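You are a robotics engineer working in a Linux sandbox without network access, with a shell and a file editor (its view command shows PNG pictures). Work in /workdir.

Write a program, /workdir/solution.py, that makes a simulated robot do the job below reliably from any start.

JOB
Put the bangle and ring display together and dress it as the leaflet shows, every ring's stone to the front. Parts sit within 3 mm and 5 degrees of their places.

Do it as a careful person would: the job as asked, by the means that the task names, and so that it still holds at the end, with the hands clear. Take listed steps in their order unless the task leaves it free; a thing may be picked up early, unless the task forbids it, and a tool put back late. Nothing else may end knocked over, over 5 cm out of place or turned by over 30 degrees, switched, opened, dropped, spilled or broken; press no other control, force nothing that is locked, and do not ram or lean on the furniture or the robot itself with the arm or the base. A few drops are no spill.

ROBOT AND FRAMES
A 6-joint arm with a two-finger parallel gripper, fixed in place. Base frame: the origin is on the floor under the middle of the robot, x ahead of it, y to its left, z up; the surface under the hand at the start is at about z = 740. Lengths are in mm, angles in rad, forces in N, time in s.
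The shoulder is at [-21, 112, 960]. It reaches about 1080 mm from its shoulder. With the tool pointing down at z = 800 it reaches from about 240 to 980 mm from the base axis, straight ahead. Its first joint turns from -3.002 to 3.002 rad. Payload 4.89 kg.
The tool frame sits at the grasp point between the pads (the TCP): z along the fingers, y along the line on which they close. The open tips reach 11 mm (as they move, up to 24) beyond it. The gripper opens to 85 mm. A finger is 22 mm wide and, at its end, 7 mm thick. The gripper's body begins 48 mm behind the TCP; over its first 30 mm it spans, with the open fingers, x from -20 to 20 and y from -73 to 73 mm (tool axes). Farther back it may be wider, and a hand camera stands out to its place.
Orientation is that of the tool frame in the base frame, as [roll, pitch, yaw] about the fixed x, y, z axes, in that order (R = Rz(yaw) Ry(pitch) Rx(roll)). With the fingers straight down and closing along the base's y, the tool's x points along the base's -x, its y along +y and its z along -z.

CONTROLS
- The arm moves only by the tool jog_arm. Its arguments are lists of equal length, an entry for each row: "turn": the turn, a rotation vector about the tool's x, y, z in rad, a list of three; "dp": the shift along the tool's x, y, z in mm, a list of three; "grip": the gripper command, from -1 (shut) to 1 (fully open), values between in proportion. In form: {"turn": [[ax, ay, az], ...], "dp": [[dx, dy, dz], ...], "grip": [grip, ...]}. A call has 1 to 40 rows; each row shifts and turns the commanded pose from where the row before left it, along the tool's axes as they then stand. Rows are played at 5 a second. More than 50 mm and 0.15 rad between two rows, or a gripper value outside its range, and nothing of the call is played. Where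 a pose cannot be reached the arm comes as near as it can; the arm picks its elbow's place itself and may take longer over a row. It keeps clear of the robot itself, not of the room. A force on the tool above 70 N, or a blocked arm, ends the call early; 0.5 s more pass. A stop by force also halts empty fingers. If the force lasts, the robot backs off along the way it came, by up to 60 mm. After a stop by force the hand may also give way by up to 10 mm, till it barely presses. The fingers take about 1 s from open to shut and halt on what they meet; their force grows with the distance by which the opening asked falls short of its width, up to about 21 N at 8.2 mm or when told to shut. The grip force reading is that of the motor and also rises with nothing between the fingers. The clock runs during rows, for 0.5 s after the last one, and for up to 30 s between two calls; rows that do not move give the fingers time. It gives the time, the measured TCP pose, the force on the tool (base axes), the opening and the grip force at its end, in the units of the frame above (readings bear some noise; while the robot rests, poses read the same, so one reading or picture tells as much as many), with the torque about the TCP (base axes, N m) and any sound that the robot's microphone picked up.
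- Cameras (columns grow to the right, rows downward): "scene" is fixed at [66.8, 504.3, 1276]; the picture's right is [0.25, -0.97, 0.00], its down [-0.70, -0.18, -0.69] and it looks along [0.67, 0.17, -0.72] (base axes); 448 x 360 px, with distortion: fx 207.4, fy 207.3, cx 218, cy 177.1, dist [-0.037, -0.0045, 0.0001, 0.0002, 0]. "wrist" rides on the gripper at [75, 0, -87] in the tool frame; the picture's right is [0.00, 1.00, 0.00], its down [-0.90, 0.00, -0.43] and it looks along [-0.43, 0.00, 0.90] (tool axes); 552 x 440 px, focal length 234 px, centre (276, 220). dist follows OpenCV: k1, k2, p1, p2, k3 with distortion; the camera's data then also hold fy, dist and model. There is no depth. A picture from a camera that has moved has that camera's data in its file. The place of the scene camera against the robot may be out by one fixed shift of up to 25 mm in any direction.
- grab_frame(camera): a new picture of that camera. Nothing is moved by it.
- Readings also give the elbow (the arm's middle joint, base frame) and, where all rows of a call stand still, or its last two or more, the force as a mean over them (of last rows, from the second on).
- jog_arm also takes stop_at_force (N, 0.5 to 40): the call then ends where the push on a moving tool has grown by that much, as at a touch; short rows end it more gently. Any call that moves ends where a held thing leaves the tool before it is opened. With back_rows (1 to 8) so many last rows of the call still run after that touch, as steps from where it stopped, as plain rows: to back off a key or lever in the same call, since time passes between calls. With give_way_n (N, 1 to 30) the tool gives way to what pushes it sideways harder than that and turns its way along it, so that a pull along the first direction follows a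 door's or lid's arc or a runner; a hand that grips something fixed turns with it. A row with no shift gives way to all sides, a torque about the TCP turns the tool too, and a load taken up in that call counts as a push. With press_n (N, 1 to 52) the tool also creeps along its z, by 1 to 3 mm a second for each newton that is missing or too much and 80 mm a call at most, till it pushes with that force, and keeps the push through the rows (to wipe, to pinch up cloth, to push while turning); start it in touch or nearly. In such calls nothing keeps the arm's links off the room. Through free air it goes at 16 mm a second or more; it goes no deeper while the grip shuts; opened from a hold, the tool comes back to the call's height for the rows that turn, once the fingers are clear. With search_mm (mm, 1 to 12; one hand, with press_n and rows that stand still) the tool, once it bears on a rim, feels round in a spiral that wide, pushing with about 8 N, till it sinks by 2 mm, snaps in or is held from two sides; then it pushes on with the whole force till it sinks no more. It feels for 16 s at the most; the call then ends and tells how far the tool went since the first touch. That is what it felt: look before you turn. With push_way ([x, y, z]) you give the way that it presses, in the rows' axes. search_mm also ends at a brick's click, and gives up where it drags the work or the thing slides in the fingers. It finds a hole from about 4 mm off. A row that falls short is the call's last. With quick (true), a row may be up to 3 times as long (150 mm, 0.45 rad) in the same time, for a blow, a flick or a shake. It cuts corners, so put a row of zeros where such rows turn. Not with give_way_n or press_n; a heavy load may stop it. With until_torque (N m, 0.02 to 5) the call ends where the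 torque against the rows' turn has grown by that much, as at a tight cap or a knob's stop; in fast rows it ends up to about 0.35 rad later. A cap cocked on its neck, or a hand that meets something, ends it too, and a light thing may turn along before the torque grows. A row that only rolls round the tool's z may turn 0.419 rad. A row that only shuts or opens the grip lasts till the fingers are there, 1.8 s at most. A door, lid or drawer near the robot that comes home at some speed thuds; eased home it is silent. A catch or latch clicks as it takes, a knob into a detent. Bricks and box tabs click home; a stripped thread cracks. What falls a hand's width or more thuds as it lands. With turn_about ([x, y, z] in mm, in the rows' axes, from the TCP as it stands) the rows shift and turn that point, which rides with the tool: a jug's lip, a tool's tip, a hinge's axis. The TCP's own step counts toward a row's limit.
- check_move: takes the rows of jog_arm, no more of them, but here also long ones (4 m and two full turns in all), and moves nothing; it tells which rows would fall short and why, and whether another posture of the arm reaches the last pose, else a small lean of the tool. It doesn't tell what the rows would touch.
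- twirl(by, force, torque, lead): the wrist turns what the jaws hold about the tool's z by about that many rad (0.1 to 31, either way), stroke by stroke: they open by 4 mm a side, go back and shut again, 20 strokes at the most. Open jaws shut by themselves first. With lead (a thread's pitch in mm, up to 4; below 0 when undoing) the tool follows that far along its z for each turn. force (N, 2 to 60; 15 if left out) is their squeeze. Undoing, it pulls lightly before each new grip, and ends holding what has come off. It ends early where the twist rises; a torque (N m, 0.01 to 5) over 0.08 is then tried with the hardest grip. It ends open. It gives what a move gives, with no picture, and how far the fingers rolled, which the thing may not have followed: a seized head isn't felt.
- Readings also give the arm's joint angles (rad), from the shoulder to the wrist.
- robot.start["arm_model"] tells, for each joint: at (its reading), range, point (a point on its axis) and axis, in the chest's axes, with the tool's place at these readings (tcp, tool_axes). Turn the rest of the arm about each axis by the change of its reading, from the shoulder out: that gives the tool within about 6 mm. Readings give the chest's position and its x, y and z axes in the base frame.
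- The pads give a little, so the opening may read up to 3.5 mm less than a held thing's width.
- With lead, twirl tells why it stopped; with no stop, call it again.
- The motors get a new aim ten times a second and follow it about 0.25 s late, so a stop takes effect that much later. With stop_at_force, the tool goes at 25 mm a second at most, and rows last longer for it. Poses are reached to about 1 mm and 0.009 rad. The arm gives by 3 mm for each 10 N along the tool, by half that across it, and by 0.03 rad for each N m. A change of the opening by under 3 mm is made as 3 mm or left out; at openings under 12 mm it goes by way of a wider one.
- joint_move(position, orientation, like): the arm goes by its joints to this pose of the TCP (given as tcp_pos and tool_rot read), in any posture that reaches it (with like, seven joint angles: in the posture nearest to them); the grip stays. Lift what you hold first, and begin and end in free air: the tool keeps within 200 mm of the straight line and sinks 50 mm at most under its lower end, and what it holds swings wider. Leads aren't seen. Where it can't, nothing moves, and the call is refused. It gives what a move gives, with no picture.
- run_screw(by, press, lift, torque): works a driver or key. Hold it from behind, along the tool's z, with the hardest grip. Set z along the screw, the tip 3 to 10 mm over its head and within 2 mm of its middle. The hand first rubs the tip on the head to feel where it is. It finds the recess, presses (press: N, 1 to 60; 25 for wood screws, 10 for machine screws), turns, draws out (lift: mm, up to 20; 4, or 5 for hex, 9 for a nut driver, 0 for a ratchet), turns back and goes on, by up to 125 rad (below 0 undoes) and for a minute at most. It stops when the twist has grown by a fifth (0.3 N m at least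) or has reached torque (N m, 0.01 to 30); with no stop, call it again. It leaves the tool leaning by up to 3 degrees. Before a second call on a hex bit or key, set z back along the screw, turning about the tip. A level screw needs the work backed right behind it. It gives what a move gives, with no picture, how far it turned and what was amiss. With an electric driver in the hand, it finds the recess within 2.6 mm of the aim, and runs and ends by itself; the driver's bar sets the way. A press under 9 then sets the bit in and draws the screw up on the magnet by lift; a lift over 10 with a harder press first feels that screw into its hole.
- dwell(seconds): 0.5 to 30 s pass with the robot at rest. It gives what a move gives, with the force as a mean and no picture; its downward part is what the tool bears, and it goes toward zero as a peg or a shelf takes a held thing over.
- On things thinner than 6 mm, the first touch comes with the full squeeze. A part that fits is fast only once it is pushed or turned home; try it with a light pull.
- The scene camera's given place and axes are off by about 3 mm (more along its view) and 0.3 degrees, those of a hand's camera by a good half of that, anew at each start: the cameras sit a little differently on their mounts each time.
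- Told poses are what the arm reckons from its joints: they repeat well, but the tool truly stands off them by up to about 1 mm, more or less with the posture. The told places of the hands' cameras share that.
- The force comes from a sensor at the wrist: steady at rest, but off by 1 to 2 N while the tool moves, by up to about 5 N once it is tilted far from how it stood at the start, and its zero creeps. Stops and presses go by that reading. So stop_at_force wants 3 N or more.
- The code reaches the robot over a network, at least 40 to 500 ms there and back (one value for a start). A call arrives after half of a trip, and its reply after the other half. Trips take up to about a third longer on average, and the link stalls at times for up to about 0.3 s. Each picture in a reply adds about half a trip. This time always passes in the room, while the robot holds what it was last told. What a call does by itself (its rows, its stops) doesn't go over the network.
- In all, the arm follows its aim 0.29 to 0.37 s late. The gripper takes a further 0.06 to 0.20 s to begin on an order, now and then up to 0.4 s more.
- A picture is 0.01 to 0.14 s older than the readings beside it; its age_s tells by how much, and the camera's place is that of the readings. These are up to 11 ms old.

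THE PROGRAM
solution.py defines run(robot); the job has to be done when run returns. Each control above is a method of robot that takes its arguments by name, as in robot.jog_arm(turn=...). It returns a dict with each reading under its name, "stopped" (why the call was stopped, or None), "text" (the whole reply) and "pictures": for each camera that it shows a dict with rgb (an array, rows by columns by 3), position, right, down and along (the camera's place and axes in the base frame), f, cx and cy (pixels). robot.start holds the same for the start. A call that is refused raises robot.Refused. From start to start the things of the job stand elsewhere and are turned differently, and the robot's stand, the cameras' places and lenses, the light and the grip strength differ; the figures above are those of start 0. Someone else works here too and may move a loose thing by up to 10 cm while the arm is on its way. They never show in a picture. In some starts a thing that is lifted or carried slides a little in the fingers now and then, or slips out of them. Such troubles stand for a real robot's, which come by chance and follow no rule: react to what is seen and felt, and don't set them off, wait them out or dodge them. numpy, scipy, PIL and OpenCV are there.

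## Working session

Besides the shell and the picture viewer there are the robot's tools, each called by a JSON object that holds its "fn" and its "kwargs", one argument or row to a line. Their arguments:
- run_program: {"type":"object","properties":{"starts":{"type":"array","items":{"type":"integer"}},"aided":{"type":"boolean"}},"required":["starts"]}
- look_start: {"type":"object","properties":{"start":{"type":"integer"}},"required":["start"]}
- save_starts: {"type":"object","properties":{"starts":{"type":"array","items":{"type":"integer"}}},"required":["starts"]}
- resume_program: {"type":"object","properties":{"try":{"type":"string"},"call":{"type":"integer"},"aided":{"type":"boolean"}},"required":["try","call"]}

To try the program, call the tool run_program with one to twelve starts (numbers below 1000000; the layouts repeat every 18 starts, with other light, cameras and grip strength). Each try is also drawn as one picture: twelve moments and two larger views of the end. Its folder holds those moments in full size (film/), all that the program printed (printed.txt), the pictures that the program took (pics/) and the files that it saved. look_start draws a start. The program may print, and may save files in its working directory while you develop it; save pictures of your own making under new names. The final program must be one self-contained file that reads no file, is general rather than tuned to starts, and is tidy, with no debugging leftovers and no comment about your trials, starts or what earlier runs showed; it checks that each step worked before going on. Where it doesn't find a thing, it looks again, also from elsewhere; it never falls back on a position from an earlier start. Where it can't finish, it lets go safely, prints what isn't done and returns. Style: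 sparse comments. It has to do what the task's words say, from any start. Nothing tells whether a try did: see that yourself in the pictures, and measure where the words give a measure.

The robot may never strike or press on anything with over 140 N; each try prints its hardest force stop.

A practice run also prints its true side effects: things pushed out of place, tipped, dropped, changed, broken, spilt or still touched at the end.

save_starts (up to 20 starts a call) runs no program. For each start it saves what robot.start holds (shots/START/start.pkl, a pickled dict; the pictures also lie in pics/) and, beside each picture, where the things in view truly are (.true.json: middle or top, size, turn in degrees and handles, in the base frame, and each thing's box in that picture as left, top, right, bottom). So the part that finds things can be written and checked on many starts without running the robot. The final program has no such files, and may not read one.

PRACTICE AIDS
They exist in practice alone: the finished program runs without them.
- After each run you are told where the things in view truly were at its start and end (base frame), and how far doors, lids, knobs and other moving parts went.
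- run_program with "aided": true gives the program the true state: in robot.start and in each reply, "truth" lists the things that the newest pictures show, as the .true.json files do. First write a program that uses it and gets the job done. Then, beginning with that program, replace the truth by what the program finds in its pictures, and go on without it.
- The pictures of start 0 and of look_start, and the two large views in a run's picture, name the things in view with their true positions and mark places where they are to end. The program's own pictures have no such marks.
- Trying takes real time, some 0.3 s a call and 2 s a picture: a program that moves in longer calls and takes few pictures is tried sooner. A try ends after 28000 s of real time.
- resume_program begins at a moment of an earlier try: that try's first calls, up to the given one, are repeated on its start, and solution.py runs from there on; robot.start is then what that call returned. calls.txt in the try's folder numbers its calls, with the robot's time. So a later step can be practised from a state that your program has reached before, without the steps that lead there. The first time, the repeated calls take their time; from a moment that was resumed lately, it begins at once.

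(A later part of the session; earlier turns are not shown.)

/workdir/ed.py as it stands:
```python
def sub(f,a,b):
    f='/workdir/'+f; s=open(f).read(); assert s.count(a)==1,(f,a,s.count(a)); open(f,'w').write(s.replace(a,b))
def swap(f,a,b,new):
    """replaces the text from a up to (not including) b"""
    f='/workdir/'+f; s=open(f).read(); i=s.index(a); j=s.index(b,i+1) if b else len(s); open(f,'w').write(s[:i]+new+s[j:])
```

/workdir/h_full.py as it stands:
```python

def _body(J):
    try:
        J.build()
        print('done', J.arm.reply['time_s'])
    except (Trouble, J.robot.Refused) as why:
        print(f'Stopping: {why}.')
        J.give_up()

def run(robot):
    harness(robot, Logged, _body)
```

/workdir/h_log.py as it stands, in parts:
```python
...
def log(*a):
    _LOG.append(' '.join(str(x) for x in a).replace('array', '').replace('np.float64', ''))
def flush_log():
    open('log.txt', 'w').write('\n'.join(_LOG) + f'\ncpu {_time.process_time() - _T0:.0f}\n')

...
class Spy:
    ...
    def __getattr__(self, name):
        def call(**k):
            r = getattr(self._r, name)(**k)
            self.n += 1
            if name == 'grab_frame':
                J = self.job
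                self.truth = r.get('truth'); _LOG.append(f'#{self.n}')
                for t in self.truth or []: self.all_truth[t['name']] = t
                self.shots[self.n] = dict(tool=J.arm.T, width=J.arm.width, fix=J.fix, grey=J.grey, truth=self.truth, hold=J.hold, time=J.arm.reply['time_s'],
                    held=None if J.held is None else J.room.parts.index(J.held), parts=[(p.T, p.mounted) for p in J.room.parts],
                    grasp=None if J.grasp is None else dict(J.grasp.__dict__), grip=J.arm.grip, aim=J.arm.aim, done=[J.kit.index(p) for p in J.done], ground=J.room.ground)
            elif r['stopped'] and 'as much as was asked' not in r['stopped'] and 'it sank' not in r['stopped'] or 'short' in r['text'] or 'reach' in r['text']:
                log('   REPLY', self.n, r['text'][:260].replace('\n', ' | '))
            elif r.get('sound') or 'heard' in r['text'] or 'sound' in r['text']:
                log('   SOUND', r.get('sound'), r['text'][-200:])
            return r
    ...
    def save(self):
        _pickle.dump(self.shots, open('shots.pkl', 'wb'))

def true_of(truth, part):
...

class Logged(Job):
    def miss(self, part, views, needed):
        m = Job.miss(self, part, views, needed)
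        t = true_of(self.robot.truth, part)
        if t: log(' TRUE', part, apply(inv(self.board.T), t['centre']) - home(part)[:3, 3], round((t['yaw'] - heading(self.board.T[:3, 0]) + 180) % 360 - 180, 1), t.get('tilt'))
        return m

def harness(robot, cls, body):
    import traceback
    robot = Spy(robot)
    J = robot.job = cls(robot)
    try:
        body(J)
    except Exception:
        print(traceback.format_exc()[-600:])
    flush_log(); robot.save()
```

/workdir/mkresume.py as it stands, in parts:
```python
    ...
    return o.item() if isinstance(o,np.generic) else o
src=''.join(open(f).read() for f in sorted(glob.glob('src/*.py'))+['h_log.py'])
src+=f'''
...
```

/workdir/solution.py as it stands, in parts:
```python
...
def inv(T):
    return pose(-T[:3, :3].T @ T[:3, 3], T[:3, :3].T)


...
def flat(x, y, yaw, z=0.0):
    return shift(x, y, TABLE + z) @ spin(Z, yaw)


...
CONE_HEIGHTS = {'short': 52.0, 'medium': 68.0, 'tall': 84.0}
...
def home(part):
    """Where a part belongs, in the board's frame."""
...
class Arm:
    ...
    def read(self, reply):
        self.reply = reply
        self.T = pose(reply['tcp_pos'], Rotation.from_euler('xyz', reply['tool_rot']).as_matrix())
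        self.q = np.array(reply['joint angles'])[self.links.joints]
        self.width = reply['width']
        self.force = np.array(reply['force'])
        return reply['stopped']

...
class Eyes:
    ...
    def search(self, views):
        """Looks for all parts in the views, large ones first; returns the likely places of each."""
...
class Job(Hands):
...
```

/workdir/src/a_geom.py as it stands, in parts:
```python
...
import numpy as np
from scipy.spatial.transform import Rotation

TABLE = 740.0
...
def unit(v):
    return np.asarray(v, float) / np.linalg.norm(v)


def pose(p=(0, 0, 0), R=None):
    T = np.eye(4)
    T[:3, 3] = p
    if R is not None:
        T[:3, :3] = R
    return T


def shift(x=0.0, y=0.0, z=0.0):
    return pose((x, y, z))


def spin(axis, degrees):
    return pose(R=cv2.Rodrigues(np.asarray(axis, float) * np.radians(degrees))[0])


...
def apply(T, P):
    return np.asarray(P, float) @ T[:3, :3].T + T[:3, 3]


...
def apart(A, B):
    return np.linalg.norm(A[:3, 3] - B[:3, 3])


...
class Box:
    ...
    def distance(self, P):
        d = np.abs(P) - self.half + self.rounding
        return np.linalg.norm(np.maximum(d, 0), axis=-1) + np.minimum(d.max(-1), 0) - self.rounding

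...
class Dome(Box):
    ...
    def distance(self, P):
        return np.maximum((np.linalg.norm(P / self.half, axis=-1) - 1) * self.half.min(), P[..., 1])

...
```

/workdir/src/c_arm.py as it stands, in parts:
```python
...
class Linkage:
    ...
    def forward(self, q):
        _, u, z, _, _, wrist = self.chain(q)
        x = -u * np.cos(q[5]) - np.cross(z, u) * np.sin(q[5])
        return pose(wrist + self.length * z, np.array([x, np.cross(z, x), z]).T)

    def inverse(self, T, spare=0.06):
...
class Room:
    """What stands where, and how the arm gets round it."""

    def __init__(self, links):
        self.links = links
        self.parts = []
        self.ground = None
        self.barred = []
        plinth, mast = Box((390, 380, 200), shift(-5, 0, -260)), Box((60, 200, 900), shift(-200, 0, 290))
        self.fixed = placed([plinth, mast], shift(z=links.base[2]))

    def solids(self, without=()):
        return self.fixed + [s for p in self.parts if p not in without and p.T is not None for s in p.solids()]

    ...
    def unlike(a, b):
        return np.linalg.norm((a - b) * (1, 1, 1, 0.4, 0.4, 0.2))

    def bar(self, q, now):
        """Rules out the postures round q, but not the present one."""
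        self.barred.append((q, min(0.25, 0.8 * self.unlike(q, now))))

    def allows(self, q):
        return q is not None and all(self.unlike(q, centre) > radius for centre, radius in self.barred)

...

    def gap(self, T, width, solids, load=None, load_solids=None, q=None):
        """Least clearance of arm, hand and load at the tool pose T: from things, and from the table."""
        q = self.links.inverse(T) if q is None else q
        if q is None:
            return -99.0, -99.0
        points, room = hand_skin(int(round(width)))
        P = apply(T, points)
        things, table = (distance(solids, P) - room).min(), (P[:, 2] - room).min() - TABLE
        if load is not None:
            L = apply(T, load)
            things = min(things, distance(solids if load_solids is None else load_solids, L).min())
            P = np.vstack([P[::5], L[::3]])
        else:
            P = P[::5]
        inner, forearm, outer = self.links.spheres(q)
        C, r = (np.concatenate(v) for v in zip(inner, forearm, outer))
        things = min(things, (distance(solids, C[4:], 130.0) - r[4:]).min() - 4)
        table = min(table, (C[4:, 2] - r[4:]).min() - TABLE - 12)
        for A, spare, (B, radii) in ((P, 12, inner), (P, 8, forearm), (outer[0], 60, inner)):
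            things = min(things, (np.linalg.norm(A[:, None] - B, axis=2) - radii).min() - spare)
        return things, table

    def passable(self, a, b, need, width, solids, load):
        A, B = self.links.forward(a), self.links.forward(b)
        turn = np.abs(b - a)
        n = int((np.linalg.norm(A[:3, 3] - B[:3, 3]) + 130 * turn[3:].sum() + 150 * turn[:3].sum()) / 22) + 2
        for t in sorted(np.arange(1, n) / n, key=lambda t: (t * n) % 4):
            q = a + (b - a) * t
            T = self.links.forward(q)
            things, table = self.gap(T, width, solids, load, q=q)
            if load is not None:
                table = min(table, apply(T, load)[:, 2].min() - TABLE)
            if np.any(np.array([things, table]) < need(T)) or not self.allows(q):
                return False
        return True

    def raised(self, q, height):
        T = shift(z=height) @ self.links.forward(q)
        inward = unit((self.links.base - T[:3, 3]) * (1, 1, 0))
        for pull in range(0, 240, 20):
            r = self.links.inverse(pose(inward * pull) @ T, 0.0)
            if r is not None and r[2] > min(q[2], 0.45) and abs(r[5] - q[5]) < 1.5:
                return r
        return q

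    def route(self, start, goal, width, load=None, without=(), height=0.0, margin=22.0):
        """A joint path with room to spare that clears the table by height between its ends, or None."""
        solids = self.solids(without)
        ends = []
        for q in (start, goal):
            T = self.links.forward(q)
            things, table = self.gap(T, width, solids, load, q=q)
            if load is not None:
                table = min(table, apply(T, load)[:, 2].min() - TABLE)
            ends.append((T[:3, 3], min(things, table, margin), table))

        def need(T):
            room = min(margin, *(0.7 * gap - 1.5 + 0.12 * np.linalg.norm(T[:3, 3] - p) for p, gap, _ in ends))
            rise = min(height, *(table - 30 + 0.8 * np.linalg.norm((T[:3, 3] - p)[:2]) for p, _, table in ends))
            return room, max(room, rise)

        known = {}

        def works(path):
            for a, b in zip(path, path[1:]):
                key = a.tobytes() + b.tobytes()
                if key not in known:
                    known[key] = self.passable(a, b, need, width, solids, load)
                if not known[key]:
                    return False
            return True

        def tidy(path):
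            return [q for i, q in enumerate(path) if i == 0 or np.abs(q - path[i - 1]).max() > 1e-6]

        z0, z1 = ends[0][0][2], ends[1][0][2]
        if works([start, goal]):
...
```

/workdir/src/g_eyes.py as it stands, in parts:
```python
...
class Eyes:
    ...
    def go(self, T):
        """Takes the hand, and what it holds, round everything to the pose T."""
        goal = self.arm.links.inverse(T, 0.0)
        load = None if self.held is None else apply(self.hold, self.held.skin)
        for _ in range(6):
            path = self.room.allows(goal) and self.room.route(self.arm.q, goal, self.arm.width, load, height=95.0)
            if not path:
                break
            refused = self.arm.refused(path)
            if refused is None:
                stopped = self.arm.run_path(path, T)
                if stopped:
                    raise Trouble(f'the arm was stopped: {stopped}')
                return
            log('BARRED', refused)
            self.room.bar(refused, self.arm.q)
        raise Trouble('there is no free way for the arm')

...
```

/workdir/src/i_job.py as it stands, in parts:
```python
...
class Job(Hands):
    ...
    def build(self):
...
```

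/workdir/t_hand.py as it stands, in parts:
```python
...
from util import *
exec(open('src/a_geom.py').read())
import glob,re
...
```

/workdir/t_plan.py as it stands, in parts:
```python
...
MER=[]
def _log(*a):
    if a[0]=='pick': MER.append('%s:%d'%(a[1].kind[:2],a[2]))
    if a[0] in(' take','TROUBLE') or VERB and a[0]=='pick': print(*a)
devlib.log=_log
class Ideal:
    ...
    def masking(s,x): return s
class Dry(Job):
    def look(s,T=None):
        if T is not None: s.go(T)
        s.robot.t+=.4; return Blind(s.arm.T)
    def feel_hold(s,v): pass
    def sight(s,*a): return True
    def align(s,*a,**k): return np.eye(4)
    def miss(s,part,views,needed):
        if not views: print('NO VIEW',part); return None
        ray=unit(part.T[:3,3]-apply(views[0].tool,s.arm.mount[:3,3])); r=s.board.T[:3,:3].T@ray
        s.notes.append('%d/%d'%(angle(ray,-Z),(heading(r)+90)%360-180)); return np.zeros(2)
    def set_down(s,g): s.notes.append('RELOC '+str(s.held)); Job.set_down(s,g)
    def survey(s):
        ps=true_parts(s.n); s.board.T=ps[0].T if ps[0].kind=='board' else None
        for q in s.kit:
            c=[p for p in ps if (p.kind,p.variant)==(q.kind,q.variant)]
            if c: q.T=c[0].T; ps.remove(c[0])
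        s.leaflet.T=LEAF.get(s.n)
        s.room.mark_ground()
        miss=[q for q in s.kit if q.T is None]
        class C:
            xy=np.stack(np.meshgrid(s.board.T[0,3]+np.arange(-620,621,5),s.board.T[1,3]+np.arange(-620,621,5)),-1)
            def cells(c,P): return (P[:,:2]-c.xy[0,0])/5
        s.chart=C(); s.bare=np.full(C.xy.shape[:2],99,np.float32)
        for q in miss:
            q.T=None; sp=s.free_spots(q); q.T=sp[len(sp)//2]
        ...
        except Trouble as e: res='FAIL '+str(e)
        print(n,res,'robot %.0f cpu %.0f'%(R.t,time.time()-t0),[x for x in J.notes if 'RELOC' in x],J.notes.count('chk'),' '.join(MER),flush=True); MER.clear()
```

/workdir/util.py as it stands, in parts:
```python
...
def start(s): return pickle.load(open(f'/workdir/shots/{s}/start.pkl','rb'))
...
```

```bash
cd /workdir && cat > /tmp/e2.py <<'EOF'
import sys; sys.path.insert(0,'/workdir')
from ed import *
sub('src/a_geom.py','from scipy.spatial.transform','from scipy.sparse.csgraph import dijkstra\nfrom scipy.spatial.transform')
sub('src/c_arm.py','shift(-200, 0, 290)','shift(-225, 0, 290)')
sub('src/c_arm.py','''        return np.linalg.norm((a - b) * (1, 1, 1, 0.4, 0.4, 0.2))''','''        return np.linalg.norm((a - b) * (1, 1, 1, 0.4, 0.4, 0.2), axis=-1)''')
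swap('src/c_arm.py','    def passable(self',None,'''    def raised(self, q, height):
        """A posture higher by height, drawn in or pushed out as far as its reach asks."""
        T = shift(z=height) @ self.links.forward(q)
        inward = unit((self.links.base - T[:3, 3]) * (1, 1, 0))
        for pull in sorted(range(-220, 240, 20), key=abs):
            r = self.links.inverse(pose(inward * pull) @ T, 0.0)
            if self.allows(r) and r[2] > min(q[2], 0.45) and r[1] > min(q[1], -0.25) and abs(r[5] - q[5]) < 1.5:
                return r
        return q


class Route:
    """A joint path with room to spare that clears the table by height between its ends."""

    MARGIN = 22.0

    def __init__(self, room, start, goal, width, load, height):
        self.room, self.links, self.solids = room, room.links, room.solids()
        self.start, self.goal, self.width, self.load, self.height = start, goal, width, load, height
        self.ends = [self.gaps(q) for q in (start, goal)]
        self.known = {}

    def gaps(self, q):
        T = self.links.forward(q)
        things, table = self.room.gap(T, self.width, self.solids, self.load, q)
        if self.load is not None:
            table = min(table, apply(T, self.load)[:, 2].min() - TABLE)
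        return T[:3, 3], things, table

    def free(self, q):
        """Whether a posture has room enough; close to the ends it needs little more than they have."""
        point, things, table = self.gaps(q)
        room = min(self.MARGIN, *(0.7 * min(*gaps, self.MARGIN) - 1.5 + 0.12 * np.linalg.norm(point - end)
                                  for end, *gaps in self.ends))
        rise = min(self.height, *(above - 30 + 0.8 * np.linalg.norm((point - end)[:2]) for end, _, above in self.ends))
        return things >= room and table >= max(room, rise) and self.room.allows(q)

    def passable(self, a, b):
        key = a.tobytes() + b.tobytes()
        if key not in self.known:
            turn = np.abs(b - a)
            n = int((apart(self.links.forward(a), self.links.forward(b)) + 130 * turn[3:].sum() + 150 * turn[:3].sum()) / 22) + 2
            self.known[key] = all(self.free(a + (b - a) * i / n) for i in sorted(range(1, n), key=lambda i: i % 4))
        return self.known[key]

    def arch(self):
        """Straight there, or up, across and down."""
        for level in TABLE + np.array([0, 80, 130, 170, 220, 290, 360]):
            tops = [self.room.raised(q, level - z) for q, ((_, _, z), _, _) in zip((self.start, self.goal), self.ends) if level > z]
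            path = [self.start, *(q for q in tops if q is not self.start and q is not self.goal), self.goal]
            if all(self.passable(a, b) for a, b in zip(path, path[1:])):
                return path
        return None

    def detour(self):
        """The shortest way through a web of postures scattered round the straight one."""
        random, nodes = np.random.default_rng(len(self.room.barred)), [self.start, self.goal]
        for _ in range(900):
            T = self.links.forward(self.start + (self.goal - self.start) * np.clip(random.uniform(-0.5, 1.5), 0, 1))
            step = random.normal(0, 60, 3) + (0, 0, 70) - T[:3, 2] * random.uniform(0, 90)
            size = random.uniform(0.1, 1.5)
            q = self.links.inverse(pose(size * step) @ T @ spin(unit(random.normal(size=3)), size * random.uniform(0, 25)))
            if q is not None and len(nodes) < 120 and self.free(q):
                nodes.append(q)
        nodes = np.array(nodes)
        cost = self.room.unlike(nodes[:, None], nodes) + 0.2
        for _ in range(700):
            towards, path = dijkstra(cost, indices=1, return_predecessors=True)[1], [0]
            while path[-1] > 1 or len(path) == 1:
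                path.append(towards[path[-1]])
            if path[-1] != 1:
                return None
            legs = sorted(zip(path, path[1:]), key=min)
            shut = next(((i, j) for i, j in legs if not self.passable(nodes[i], nodes[j])), None)
            if shut is None:
                return list(nodes[path])
            cost[shut] = cost[shut[::-1]] = np.inf
        return None

    def find(self):
        for self.height in (self.height, 0.0):
            self.known = {}
            path = self.arch() or self.detour()
            if path:
                return path
        return None
''')
sub('src/c_arm.py','def gap(self, T, width, solids, load=None, load_solids=None, q=None)','def gap(self, T, width, solids, load=None, q=None)')
sub('src/c_arm.py','distance(solids if load_solids is None else load_solids, L)','distance(solids, L)')
sub('src/c_arm.py','"""What stands where, and how the arm gets round it."""','"""What stands where, and how much room that leaves the arm."""')
sub('src/g_eyes.py','self.room.route(self.arm.q, goal, self.arm.width, load, height=95.0)','Route(self.room, self.arm.q, goal, self.arm.width, load).find()')
sub('src/c_arm.py','''that clears the table by height between its ends."""

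    MARGIN = 22.0

    def __init__(self, room, start, goal, width, load, height):''','''that keeps well above the table between its ends, where it can."""

    MARGIN = 22.0

    def __init__(self, room, start, goal, width, load):''')
sub('src/c_arm.py','self.load, self.height = start, goal, width, load, height','self.load = start, goal, width, load')
sub('src/c_arm.py','''        self.known = {}

    def gaps''','''        self.height, self.known = 95.0, {}

    def gaps''')
sub('src/c_arm.py','''        for self.height in (self.height, 0.0):
            self.known = {}
            path = self.arch() or self.detour()
            if path:
                return path
        return None
''','''        path = self.arch() or self.detour()
        if path is None:
            self.height, self.known = 0.0, {}
        return path or self.arch() or self.detour()
''')
sub('src/g_eyes.py','''            if not path:
                break
''','''            if not path:
                if goal is not None:
                    self.room.bar(goal, self.arm.q)
                break
''')
sub('t_plan.py',"if a[0] in(' take','TROUBLE') or","if a[0] in('TROUBLE',) and len(MER)<30 or")
sub('t_plan.py',"class Dry(Job):","_det=Route.detour\ndef _d(s):\n    t=time.time(); p=_det(s); MER.append('[det %s %.1fs]'%(p and len(p),time.time()-t)); return p\nRoute.detour=_d\nclass Dry(Job):")
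sub('t_plan.py',"' '.join(MER),flush","' '.join(m for m in MER if '[' in m or int(m[3:])<11),flush")
EOF
python /tmp/e2.py && (python t_plan.py 0 1 2 3 4 5 6 7 8 > /tmp/p1.txt 2>&1 & python t_plan.py 9 10 11 12 13 14 15 16 17 > /tmp/p2.txt 2>&1; wait; cat /tmp/p1.txt /tmp/p2.txt | cut -c1-250 | head -50)
```

```text
Still running in the background as job /tmp/bash_jobs.1000/4d7c6a186484 (pid 4467).
```

```bash
cat /tmp/p1.txt /tmp/p2.txt | cut -c1-250 | head -50; ps aux | grep t_plan | head
```

```text
red bangle: there is no free way for the arm
TROUBLE red bangle there is no free way for the arm
0 ok robot 881 cpu 72 ['RELOC post', 'RELOC red bangle'] 16 [det 3 0.6s] [det None 9.3s] [det None 12.5s] [det None 7.9s] [det 4 9.7s] [det 3 0.6s] [det 5 5.8s] [det 3 0.6s]
medium cone: there is no free way for the arm
TROUBLE medium cone there is no free way for the arm
medium cone: there is no free way for the arm
TROUBLE medium cone there is no free way for the arm
1 ok robot 849 cpu 63 ['RELOC medium cone', 'RELOC medium cone'] 17 [det 4 5.4s] [det 4 4.4s] [det None 7.3s] [det None 7.4s] [det None 5.8s] [det None 5.7s] [det 3 0.8s] [det 4 5.4s]
tall cone: there is no free way for the arm
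TROUBLE tall cone there is no free way for the arm
tall cone: there is no free way for the arm
TROUBLE tall cone there is no free way for the arm
2 ok robot 860 cpu 65 ['RELOC tall cone', 'RELOC tall cone'] 36 [det 3 0.8s] [det 4 5.3s] [det None 7.6s] [det None 9.3s] [det 4 1.5s] [det None 5.4s] [det None 5.4s] [det 4 4.8s] [det 4 4.0s]
medium cone: there is no free way for the arm
TROUBLE medium cone there is no free way for the arm
3 ok robot 832 cpu 43 ['RELOC medium cone'] 30 [det 4 4.6s] [det 3 0.5s] [det 3 2.4s] [det None 7.3s] [det None 7.9s] [det 4 3.0s]
green bangle: there is no free way for the arm
TROUBLE green bangle there is no free way for the arm
4 ok robot 906 cpu 35 ['RELOC purple ring', 'RELOC bar', 'RELOC green bangle'] 3 [det 4 4.6s] [det None 4.6s] [det None 4.4s] [det 4 2.1s]
gilt bangle: there is no free way for the arm
TROUBLE gilt bangle there is no free way for the arm
5 ok robot 881 cpu 46 ['RELOC gilt bangle'] 16 [det None 7.5s] [det None 7.6s] [det 5 3.0s] [det 4 3.3s] [det 5 2.9s] [det 3 0.6s] [det 3 2.9s]
6 ok robot 795 cpu 36 [] 0 [det 3 1.3s] [det 4 4.8s] [det 4 6.2s] [det 4 5.0s]
gilt bangle: there is no free way for the arm
TROUBLE gilt bangle there is no free way for the arm
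gilt bangle: there is no free way for the arm
TROUBLE gilt bangle there is no free way for the arm
gilt bangle: there is no free way for the arm
TROUBLE gilt bangle there is no free way for the arm
7 ok robot 946 cpu 95 ['RELOC gilt bangle', 'RELOC gilt bangle', 'RELOC gilt bangle', 'RELOC blue ring'] 23 [det 3 1.5s] [det None 7.4s] [det None 8.5s] [det None 10.3s] [det None 11.7s] [det None 8.9s] [det None 10.2s] [det 4 1.2s] [det 3 0.5s] [det
9 ok robot 783 cpu 57 [] 20 [det 4 6.5s] [det 4 4.3s] [det 4 6.7s] [det 3 11.1s] [det 4 4.6s] [det 4 4.7s]
10 ok robot 831 cpu 41 ['RELOC pink ring'] 34 [det 4 2.8s] [det 4 4.7s] [det 4 7.3s]
red bangle: there is no free way for the arm
TROUBLE red bangle there is no free way for the arm
11 ok robot 897 cpu 71 ['RELOC bar', 'RELOC red bangle'] 4 [det None 8.9s] [det None 17.1s] [det None 7.6s] [det 4 10.1s] [det 4 5.8s]
blue bangle: there is no free way for the arm
TROUBLE blue bangle there is no free way for the arm
blue bangle: there is no free way for the arm
TROUBLE blue bangle there is no free way for the arm
blue bangle: there is no free way for the arm
TROUBLE blue bangle there is no free way for the arm
purple ring: there is no free way for the arm
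purple ring: there is no free way for the arm
12 ok robot 1053 cpu 154 ['RELOC bar', 'RELOC blue bangle', 'RELOC blue bangle', 'RELOC blue bangle', 'RELOC purple ring', 'RELOC purple ring', 'RELOC purple ring', 'RELOC green ring', 'RELOC pink ring'] 2 [det 4 2.4s] [det 3 0.8s] [det None 4.1s] [d
13 ok robot 885 cpu 73 ['RELOC post', 'RELOC bar'] 12 [det 3 10.1s] [det 4 1.5s] [det 3 12.9s] [det 3 13.9s] [det 4 1.8s] [det 3 11.3s]
14 ok robot 856 cpu 72 ['RELOC bar'] 16 [det 4 7.9s] [det 4 2.0s] [det 4 8.7s] [det 3 11.4s] [det 4 2.1s] [det 3 7.8s] [det 4 6.0s] [det 4 3.5s] [det 4 4.2s]
15 ok robot 819 cpu 45 [] 5 [det 4 2.1s] [det None 5.5s] [det 3 3.0s] [det None 8.3s] [det 3 8.4s]
16 ok robot 803 cpu 29 [] 26 [det 4 6.0s] [det 3 1.3s] [det 4 3.7s] [det 3 0.9s]
gilt bangle: there is no free way for the arm
TROUBLE gilt bangle there is no free way for the arm
agent     4608  0.0  0.0   4320  2684 ?        S    20:29   0:00 grep t_plan
```

```bash
cd /workdir && kill -- -$(cat /tmp/bash_jobs.1000/4d7c6a186484/pid); cat > /tmp/d1.py <<'EOF'
import sys; sys.path.insert(0,'/workdir')
from t_plan import *
def det(s):
    print('height',s.height,'ends',[(p.round(),round(a,1),round(b,1)) for p,a,b in s.ends],s.start.round(2).tolist(),s.goal.round(2).tolist(), s.load is not None)
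    for level in TABLE + np.array([130,220,360]):
        tops=[s.room.raised(q, level - z) for q, ((_, _, z), _, _) in zip((s.start, s.goal), s.ends) if level > z]
        path=[s.start,*tops,s.goal]
        out=[]
        for a,b in zip(path,path[1:]):
            bad=[(round(t,2),np.round(s.gaps(a+(b-a)*t)[1:],1).tolist()) for t in np.linspace(0.02,0.98,25) if not s.free(a+(b-a)*t)]
            out.append(bad[:2])
        print('  ',level,out)
    K.append(1)
    if len(K)>3: raise SystemExit
Route.detour=det
for n in (1,):
    K=[]
    R=Ideal(n); J=R.job=Dry(R); J.n=n; J.notes=[]
    try: J.build()
    except SystemExit: pass
EOF
timeout 200 python /tmp/d1.py 2>&1 | sed 's/np.float64//g' | cut -c1-260
```

```text
height 95.0 ends [(array([663., 295., 785.]), (54.0), (25.0)), (array([298., 663., 914.]), (17.1), (134.3))] [-0.01, 0.71, 1.89, 2.71, 0.79, 1.72] [1.23, 0.96, 0.78, 1.14, 2.17, 2.09] True
   870.0 [[], [((0.18), [54.0, 65.8]), ((0.22), [49.5, 58.6])]]
   960.0 [[], [((0.34), [19.5, 128.9]), ((0.38), [2.5, 124.8])], [((0.02), [14.5, 146.0]), ((0.06), [14.5, 146.0])]]
   1100.0 [[], [], [((0.62), [16.6, 146.0]), ((0.66), [12.5, 146.0])]]
height 0.0 ends [(array([663., 295., 785.]), (54.0), (25.0)), (array([298., 663., 914.]), (17.1), (134.3))] [-0.01, 0.71, 1.89, 2.71, 0.79, 1.72] [1.23, 0.96, 0.78, 1.14, 2.17, 2.09] True
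   870.0 [[], [((0.38), [2.4, 40.9]), ((0.42), [-10.5, 39.4])]]
   960.0 [[], [((0.34), [19.5, 128.9]), ((0.38), [2.5, 124.8])], [((0.02), [14.5, 146.0]), ((0.06), [14.5, 146.0])]]
   1100.0 [[], [], [((0.62), [16.6, 146.0]), ((0.66), [12.5, 146.0])]]
gilt bangle: there is no free way for the arm
TROUBLE gilt bangle there is no free way for the arm
height 95.0 ends [(array([626., 249., 785.]), (54.0), (25.0)), (array([298., 662., 914.]), (17.1), (134.2))] [-0.1, 0.65, 2.08, 2.89, 0.8, 1.8] [1.25, 0.84, 1.04, 1.45, 2.25, 2.19] True
   870.0 [[], [((0.18), [51.2, 64.4]), ((0.22), [42.5, 56.9])]]
   960.0 [[], [((0.38), [17.7, 123.5]), ((0.42), [-1.4, 120.3])], [((0.02), [14.5, 146.0]), ((0.06), [14.5, 146.0])]]
   1100.0 [[], [], [((0.14), [47.1, 146.0]), ((0.18), [47.1, 146.0])]]
height 0.0 ends [(array([626., 249., 785.]), (54.0), (25.0)), (array([298., 662., 914.]), (17.1), (134.2))] [-0.1, 0.65, 2.08, 2.89, 0.8, 1.8] [1.25, 0.84, 1.04, 1.45, 2.25, 2.19] True
   870.0 [[], [((0.38), [18.2, 38.0]), ((0.42), [1.0, 36.2])]]
   960.0 [[], [((0.38), [17.7, 123.5]), ((0.42), [-1.4, 120.3])], [((0.02), [14.5, 146.0]), ((0.06), [14.5, 146.0])]]
   1100.0 [[], [], [((0.14), [47.1, 146.0]), ((0.18), [47.1, 146.0])]]
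```

```bash
cd /workdir && cat > /tmp/e3.py <<'EOF'
import sys; sys.path.insert(0,'/workdir')
from ed import *
sub('src/a_geom.py','from scipy.sparse.csgraph import dijkstra\n','')
sub('src/c_arm.py','0.4, 0.4, 0.2), axis=-1)','0.4, 0.4, 0.2))')
swap('src/c_arm.py','    def arch(self',None,'''    def arch(self, a, b):
        """A path from a to b that goes straight, or up, across and down."""
        for level in TABLE + np.array([0, 80, 130, 170, 220, 290, 360]):
            rises = [(q, level - self.links.forward(q)[2, 3]) for q in (a, b)]
            path = [a, *(self.room.raised(q, rise) for q, rise in rises if rise > 0), b]
            if all(self.passable(*leg) for leg in zip(path, path[1:])):
                return path
        return None

    def exits(self, q):
        """The posture q, and roomy ones that can be reached straight from it."""
        random, T, found = np.random.default_rng(len(self.room.barred)), self.links.forward(q), []
        for size in np.tile((0.5, 1.0, 1.5), 30):
            step = random.normal(0, 45, 3) + (0, 0, 50) - T[:3, 2] * random.uniform(0, 90)
            r = self.links.inverse(pose(size * step) @ T @ spin(unit(random.normal(size=3)), size * random.uniform(0, 20)))
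            if r is not None and abs(r[5] - q[5]) < 1.5 and len(found) < 16 and self.free(r) and self.passable(q, r):
                found.append(r)
        return [q] + sorted(found, key=lambda r: 20 * self.room.unlike(q, r) - min(self.gaps(r)[1:]))[:7]

    def detour(self):
        pairs = itertools.product(enumerate(self.exits(self.start)), enumerate(self.exits(self.goal)))
        for (_, a), (_, b) in sorted(pairs, key=lambda pair: pair[0][0] + pair[1][0]):
            path = self.arch(a, b)
            if path:
                return [self.start, *path, self.goal]
        return None

    def find(self):
        for height in (95.0, 0.0):
            self.height, self.known = height, {}
            path = self.arch(self.start, self.goal) or self.detour()
            if path:
                return [q for q, before in zip(path, [None] + path) if q is not before]
        return None
''')
sub('src/c_arm.py',"self.height, self.known = 95.0, {}","self.height, self.known = 0.0, {}")
sub('src/c_arm.py',"return [q for q, before in zip(path, [None] + path) if q is not before]","return [q for q, before in zip(path[:-1], [None] + path) if q is not before and q is not self.goal] + [self.goal]")
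EOF
python /tmp/e3.py && (timeout 500 python t_plan.py 0 1 2 3 4 5 6 7 8 > /tmp/p1.txt 2>&1 & timeout 500 python t_plan.py 9 10 11 12 13 14 15 16 17 > /tmp/p2.txt 2>&1; wait; cat /tmp/p1.txt /tmp/p2.txt | grep -v '^[a-z]' | cut -c1-200 | head -40)
```

```text
0 ok robot 858 cpu 27 ['RELOC post'] 14 [det 5 0.8s] [det 6 1.4s] [det 6 1.4s]
1 ok robot 796 cpu 28 [] 16 [det 6 1.1s] [det 6 1.2s] [det 6 1.6s] [det 6 1.5s] [det 6 1.2s] [det 6 1.9s]
2 ok robot 800 cpu 28 [] 36 [det 5 1.3s] [det 6 1.5s] [det 6 1.3s] [det 6 1.4s] [det 6 1.4s]
3 ok robot 805 cpu 25 [] 30 [det 6 1.1s] [det 4 0.9s] [det 5 1.5s] [det 6 1.2s] [det 6 1.2s]
4 ok robot 878 cpu 28 ['RELOC purple ring', 'RELOC bar'] 0 [det 6 1.2s] [det 6 1.1s]
5 ok robot 830 cpu 36 [] 17 [det 4 7.6s] [det 5 1.0s] [det 6 1.2s] [det 6 1.5s] [det 5 1.0s] [det 4 0.9s] [det 5 1.3s]
6 ok robot 806 cpu 26 [] 1 [det 6 1.2s] [det 6 1.7s] [det 6 1.2s] [det 6 1.0s]
7 ok robot 855 cpu 37 ['RELOC blue ring'] 24 [det 6 0.8s] [det 5 4.0s] [det 6 1.1s] [det 4 0.9s] [det 4 1.6s]
8 ok robot 848 cpu 28 ['RELOC bar'] 9 [det 5 0.6s] [det 6 1.0s] [det 4 1.3s] [det 4 0.7s] [det 6 1.5s] [det 6 1.2s] [det 4 1.3s] [det 6 1.0s]
9 ok robot 791 cpu 28 [] 21 [det 5 1.1s] [det 5 1.0s] [det 6 1.4s] [det 6 1.4s] [det 6 1.6s] [det 6 1.7s]
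10 ok robot 834 cpu 33 ['RELOC pink ring'] 34 [det 5 1.2s] [det 5 1.4s] [det 6 1.7s]
11 ok robot 870 cpu 26 ['RELOC bar'] 4 [det 5 1.1s] [det 5 1.2s]
12 ok robot 941 cpu 58 ['RELOC bar', 'RELOC purple ring', 'RELOC pink ring'] 2 [det 5 1.1s] [det 5 1.0s] [det 5 0.9s] [det 4 0.9s] [det 6 1.8s] [det 6 1.6s]
13 ok robot 899 cpu 30 ['RELOC post', 'RELOC bar'] 14 [det 6 1.1s] [det 6 1.1s] [det 6 1.0s] [det 6 1.0s] [det 6 1.2s] [det 6 1.2s]
14 ok robot 859 cpu 27 ['RELOC bar'] 16 [det 4 0.9s] [det 6 0.9s] [det 4 0.7s] [det 4 0.9s] [det 6 1.0s] [det 4 1.0s] [det 6 1.2s] [det 6 1.0s] [det 6 1.4s]
15 ok robot 830 cpu 19 [] 5 [det 6 0.8s] [det 6 0.8s] [det 6 1.0s]
16 ok robot 812 cpu 23 [] 26 [det 6 1.7s] [det 5 0.9s] [det 6 1.1s] [det 4 1.1s]
17 ok robot 851 cpu 29 ['RELOC medium cone', 'RELOC pink ring'] 6 co:8 [det 5 1.0s] [det 5 1.0s] [det 6 1.2s] [det 6 1.6s]
```

```bash
cd /workdir && ls runs/013_start13 runs/013_start13/film | head -40; head -c 600 runs/013_start13/printed.txt; for f in runs/013_start13/*.json runs/013_start13/*.txt; do echo $f $(wc -c < $f); done
```

```text
runs/013_start13:
calls.txt
film
film.png
log.txt
pics
printed.txt
shots.pkl
solution.py

runs/013_start13/film:
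00_0s.png
01_47s.png
02_126s.png
03_180s.png
04_263s.png
05_370s.png
06_572s.png
07_785s.png
08_975s.png
09_1142s.png
10_1417s.png
11_1638s.png
done 1638.1
runs/013_start13/*.json
runs/013_start13/calls.txt 14941
runs/013_start13/log.txt 28740
runs/013_start13/printed.txt 12bash: runs/013_start13/*.json: No such file or directory
```

```bash
cd /workdir && cat > /tmp/e4.py <<'EOF'
import sys; sys.path.insert(0,'/workdir')
from ed import *
sub('h_log.py','''class Logged(Job):
''','''def mid(part):
    return np.array({'cone': (0, 0, CONE_HEIGHTS.get(part.variant, 0) / 2), 'ring': (0, -3.9, 0)}.get(part.kind, (0, 0, 0)), float)

def final(J):
    truth = (J.robot._r.grab_frame(camera='scene').get('truth') or []) + (J.robot.truth or [])
    b = true_of(truth, J.board)
    if not b: return
    B = flat(*b['centre'][:2], b['yaw']); out = []
    for p in J.kit:
        t = true_of(truth, p)
        if t:
            e = apply(inv(B), t['centre']) - apply(home(p), mid(p)); yaw = (t['yaw'] - b['yaw'] + 180) % 360 - 180
            if p.kind != 'ring': yaw = (yaw + 45) % 90 - 45
            out.append('%s(%.1f %.1f %.1f%s t%d)' % (str(p)[:2] + p.kind[0], *e, '' if p.kind == 'cone' else ' y%d' % yaw, t['tilt']))
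    log('FINAL board', (inv(B) @ J.board.T)[:2, 3], ' '.join(out))

class Logged(Job):
    def feel_hold(self, view):
        Job.feel_hold(self, view)
        p = self.held; p.T = self.arm.T @ self.hold; t = true_of(self.robot.truth, p); p.T = None
        if t: log(' HELD', p, apply(inv(self.arm.T), t['centre']) - apply(self.hold, mid(p)), apply(inv(self.arm.T), t['centre']) - apply(inv(self.grasp.shut), mid(p)), t['tilt'])

''')
sub('h_log.py',"apply(inv(self.board.T), t['centre']) - home(part)[:3, 3]","apply(inv(self.board.T), t['centre']) - apply(home(part), mid(part))")
sub('h_log.py','''    flush_log(); robot.save()''','''    try: final(J)
    except Exception: print(traceback.format_exc()[-300:])
    flush_log(); robot.save()''')
sub('h_log.py',"            elif r['stopped'] and","            elif name == 'check_move': pass\n            elif r['stopped'] and")
EOF
python /tmp/e4.py && cat > brief.py <<'EOF'
"""brief.py RUN..: the odd lines of a log."""
import sys,re,glob,numpy as np
def nums(s): return [float(x) for x in re.findall(r'-?\d+\.?\d*(?:e-?\d+)?',s)]
for pat in sys.argv[1:]:
  for d in sorted(glob.glob(f'/workdir/runs/{pat}*')):
    try: L=open(d+'/log.txt').read().split('\n')
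    except OSError: print(d,'no log'); continue
    print('==',d.split('/')[-1],open(d+'/printed.txt').read().strip().split('\n')[-1][:100]); n='';picks=[];c={'stand':0,'search':0}
    for l in L:
        l=re.sub(r'\s+',' ',l.replace('[ ','[').replace('[ ','[')).strip(); w=l.split(' ')[0]
        if w.startswith('#'): n=w; continue
        show=w in('TROUBLE','REPLY','SOUND','FIND','BARRED','FINAL','take')
        if w=='pick': picks.append(' '.join(l.split(' ')[1:3]))
        if w in c: c[w]+=1
        if w=='hold': show=not re.search(r' w [\d.]+ 0 ',l)
        if w=='HELD': v=nums(l); show=np.linalg.norm(v[:3])>2.6 or np.linalg.norm(v[3:6])>3.5
        if w=='MISS': v=nums(l); show=v[-2]>2.1 or v[-1]>2.5
        if w=='stand': show='[[' in l and False
        if show: print(' ',n,l[:700 if w=='FINAL' else 170])
    print('  picks',len(picks),c)
EOF
cat src/*.py h_log.py h_full.py > solution.py && python -c "import ast;ast.parse(open('solution.py').read())"
```

```text
(no output)
```

{"fn": "run_program", "kwargs": {
  "starts": [0,7,4],
  "aided": true
}}

```text
start 0: the program ran to its end; ended at 1271 s after 649 calls; force stops 0; side effects: none; picture: runs/016_start0/film.png
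truly, at the start (base frame, mm): display board middle [330.0, 456.0, 761.0], turned -138.0 degrees; square post middle [317.0, 760.0, 754.0], turned 48.0 degrees; bangle bar middle [393.0, 778.0, 763.0], turned -46.0 degrees; jade bangle middle [552.0, 451.0, 747.0], turned -50.0 degrees; gilt bangle middle [711.0, 245.0, 747.0], turned -64.0 degrees; carnelian bangle middle [773.0, 343.0, 747.0], turned -38.0 degrees; lapis bangle middle [677.0, 413.0, 747.0], turned -65.0 degrees; short ring cone middle [227.0, 537.0, 766.0], turned -99.0 degrees; orange enamel ring middle [535.0, 131.0, 744.0], turned -37.0 degrees; medium ring cone middle [258.0, 602.0, 774.0], turned -91.0 degrees; blue enamel ring middle [520.0, 317.0, 744.0], turned -106.0 degrees; tall ring cone middle [234.0, 752.0, 782.0], turned -119.0 degrees; purple enamel ring middle [623.0, 526.0, 744.0], turned 27.0 degrees; medium ring cone middle [520.0, 773.0, 774.0], turned 103.0 degrees; green enamel ring middle [586.0, 356.0, 744.0], turned -25.0 degrees; short ring cone middle [565.0, 613.0, 766.0], turned -18.0 degrees
truly, at the end (base frame, mm): display board middle [331.0, 455.0, 761.0], turned -138.0 degrees; square post middle [365.0, 418.0, 830.0], turned 42.0 degrees; bangle bar middle [364.0, 418.0, 913.0], turned 42.0 degrees; jade bangle middle [436.0, 482.0, 903.0], turned -48.0 degrees; gilt bangle middle [405.0, 454.0, 903.0], turned -48.0 degrees; carnelian bangle middle [325.0, 383.0, 903.0], turned 132.0 degrees; lapis bangle middle [294.0, 355.0, 903.0], turned 132.0 degrees; short ring cone middle [216.0, 416.0, 796.0], turned 2.0 degrees; orange enamel ring middle [380.0, 568.0, 804.0], turned -137.0 degrees; medium ring cone middle [258.0, 453.0, 804.0], turned 102.0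 degrees; blue enamel ring middle [338.0, 531.0, 810.0], turned -135.0 degrees; tall ring cone middle [299.0, 491.0, 812.0], turned 43.0 degrees; purple enamel ring middle [296.0, 494.0, 817.0], turned -136.0 degrees; medium ring cone middle [340.0, 528.0, 804.0], turned -64.0 degrees; green enamel ring middle [255.0, 456.0, 810.0], turned -138.0 degrees; short ring cone middle [382.0, 566.0, 796.0], turned 39.0 degrees
post: the post is not where it was
done 1271.1

start 7: the program ran to its end; ended at 1270 s after 617 calls; force stops 0; side effects: none; picture: runs/016_start7/film.png
truly, at the start (base frame, mm): display board middle [289.0, 412.0, 761.0], turned 43.0 degrees; square post middle [227.0, 634.0, 754.0], turned 74.0 degrees; bangle bar middle [459.0, 721.0, 763.0], turned 24.0 degrees; jade bangle middle [649.0, 464.0, 747.0], turned -30.0 degrees; gilt bangle middle [667.0, 289.0, 747.0], turned 6.0 degrees; carnelian bangle middle [764.0, 351.0, 747.0], turned -44.0 degrees; lapis bangle middle [533.0, 412.0, 747.0], turned -46.0 degrees; short ring cone middle [-27.0, 652.0, 766.0], turned 63.0 degrees; orange enamel ring middle [461.0, 213.0, 744.0], turned 153.0 degrees; medium ring cone middle [185.0, 764.0, 774.0], turned -168.0 degrees; blue enamel ring middle [486.0, 487.0, 744.0], turned -100.0 degrees; tall ring cone middle [191.0, 522.0, 782.0], turned -20.0 degrees; purple enamel ring middle [544.0, 618.0, 744.0], turned 55.0 degrees; medium ring cone middle [253.0, 841.0, 774.0], turned 105.0 degrees; green enamel ring middle [404.0, 242.0, 744.0], turned -80.0 degrees; short ring cone middle [25.0, 769.0, 766.0], turned 64.0 degrees
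truly, at the end (base frame, mm): display board middle [289.0, 412.0, 761.0], turned 43.0 degrees; square post middle [255.0, 449.0, 830.0], turned -47.0 degrees; bangle bar middle [255.0, 449.0, 913.0], turned -137.0 degrees; jade bangle middle [186.0, 383.0, 902.0], turned 133.0 degrees; gilt bangle middle [216.0, 411.0, 903.0], turned 133.0 degrees; carnelian bangle middle [294.0, 485.0, 903.0], turned -47.0 degrees; lapis bangle middle [325.0, 515.0, 903.0], turned 133.0 degrees; short ring cone middle [241.0, 301.0, 796.0], turned 24.0 degrees; orange enamel ring middle [243.0, 298.0, 804.0], turned 44.0 degrees; medium ring cone middle [363.0, 415.0, 804.0], turned 31.0 degrees; blue enamel ring middle [284.0, 337.0, 810.0], turned 45.0 degrees; tall ring cone middle [323.0, 377.0, 812.0], turned -143.0 degrees; purple enamel ring middle [325.0, 374.0, 816.0], turned 46.0 degrees; medium ring cone middle [282.0, 339.0, 804.0], turned -62.0 degrees; green enamel ring middle [366.0, 413.0, 810.0], turned 45.0 degrees; short ring cone middle [404.0, 453.0, 796.0], turned -132.0 degrees
gilt bangle: there is no free way for the arm
gilt bangle: there is no free way for the arm
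gilt bangle: there is no free way for the arm
done 1269.3

start 4: the program ran to its end; ended at 755 s after 277 calls; force stops 0; side effects: none; picture: runs/016_start4/film.png
truly, at the start (base frame, mm): display board middle [533.0, -547.0, 761.0], turned -132.0 degrees; square post middle [756.0, -402.0, 754.0], turned -76.0 degrees; bangle bar middle [916.0, -514.0, 763.0], turned 52.0 degrees; jade bangle middle [455.0, -792.0, 747.0], turned -122.0 degrees; gilt bangle middle [299.0, -816.0, 747.0], turned -124.0 degrees; carnelian bangle middle [403.0, -910.0, 747.0], turned -134.0 degrees; lapis bangle middle [364.0, -731.0, 747.0], turned -129.0 degrees; short ring cone middle [634.0, -286.0, 766.0], turned 98.0 degrees; orange enamel ring middle [196.0, -694.0, 744.0], turned -77.0 degrees; medium ring cone middle [425.0, -344.0, 774.0], turned -59.0 degrees; blue enamel ring middle [313.0, -577.0, 744.0], turned 164.0 degrees; tall ring cone middle [868.0, -245.0, 782.0], turned 64.0 degrees; purple enamel ring middle [582.0, -702.0, 744.0], turned 63.0 degrees; medium ring cone middle [738.0, -280.0, 774.0], turned -4.0 degrees; green enamel ring middle [290.0, -644.0, 744.0], turned -177.0 degrees; short ring cone middle [448.0, -418.0, 766.0], turned -99.0 degrees
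truly, at the end (base frame, mm): display board middle [502.0, -543.0, 761.0], turned -133.0 degrees; square post middle [540.0, -577.0, 830.0], turned -133.0 degrees; bangle bar middle [497.0, -567.0, 799.0], turned 85.0 degrees; jade bangle middle [455.0, -792.0, 747.0], turned -122.0 degrees; gilt bangle middle [299.0, -816.0, 747.0], turned -124.0 degrees; carnelian bangle middle [403.0, -910.0, 747.0], turned -134.0 degrees; lapis bangle middle [364.0, -731.0, 747.0], turned -129.0 degrees; short ring cone middle [634.0, -286.0, 766.0], turned 98.0 degrees; orange enamel ring middle [196.0, -694.0, 744.0], turned -77.0 degrees; medium ring cone middle [425.0, -344.0, 774.0], turned -59.0 degrees; blue enamel ring middle [313.0, -577.0, 744.0], turned 164.0 degrees; tall ring cone middle [868.0, -245.0, 782.0], turned 64.0 degrees; purple enamel ring middle [582.0, -702.0, 744.0], turned 63.0 degrees; medium ring cone middle [738.0, -280.0, 774.0], turned -4.0 degrees; green enamel ring middle [290.0, -644.0, 744.0], turned -177.0 degrees; short ring cone middle [448.0, -418.0, 766.0], turned -99.0 degrees
bar: the board was not found again
bar: the board was not found again
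bar: the board was not found again
bar: the board was not found again
bar: the board was not found again
bar: the board was not found again
bar: the board was not found again
bar: the board was not found again
bar: the board was not found again
bar: the board was not found again
bar: the board was not found again
Stopping: the bar could not be put in its place.
Not done: bar, gilt bangle, red bangle, green bangle, blue bangle, short cone, medium cone, tall cone, medium cone, short cone, orange ring, blue ring, purple ring, green ring, pink ring
```

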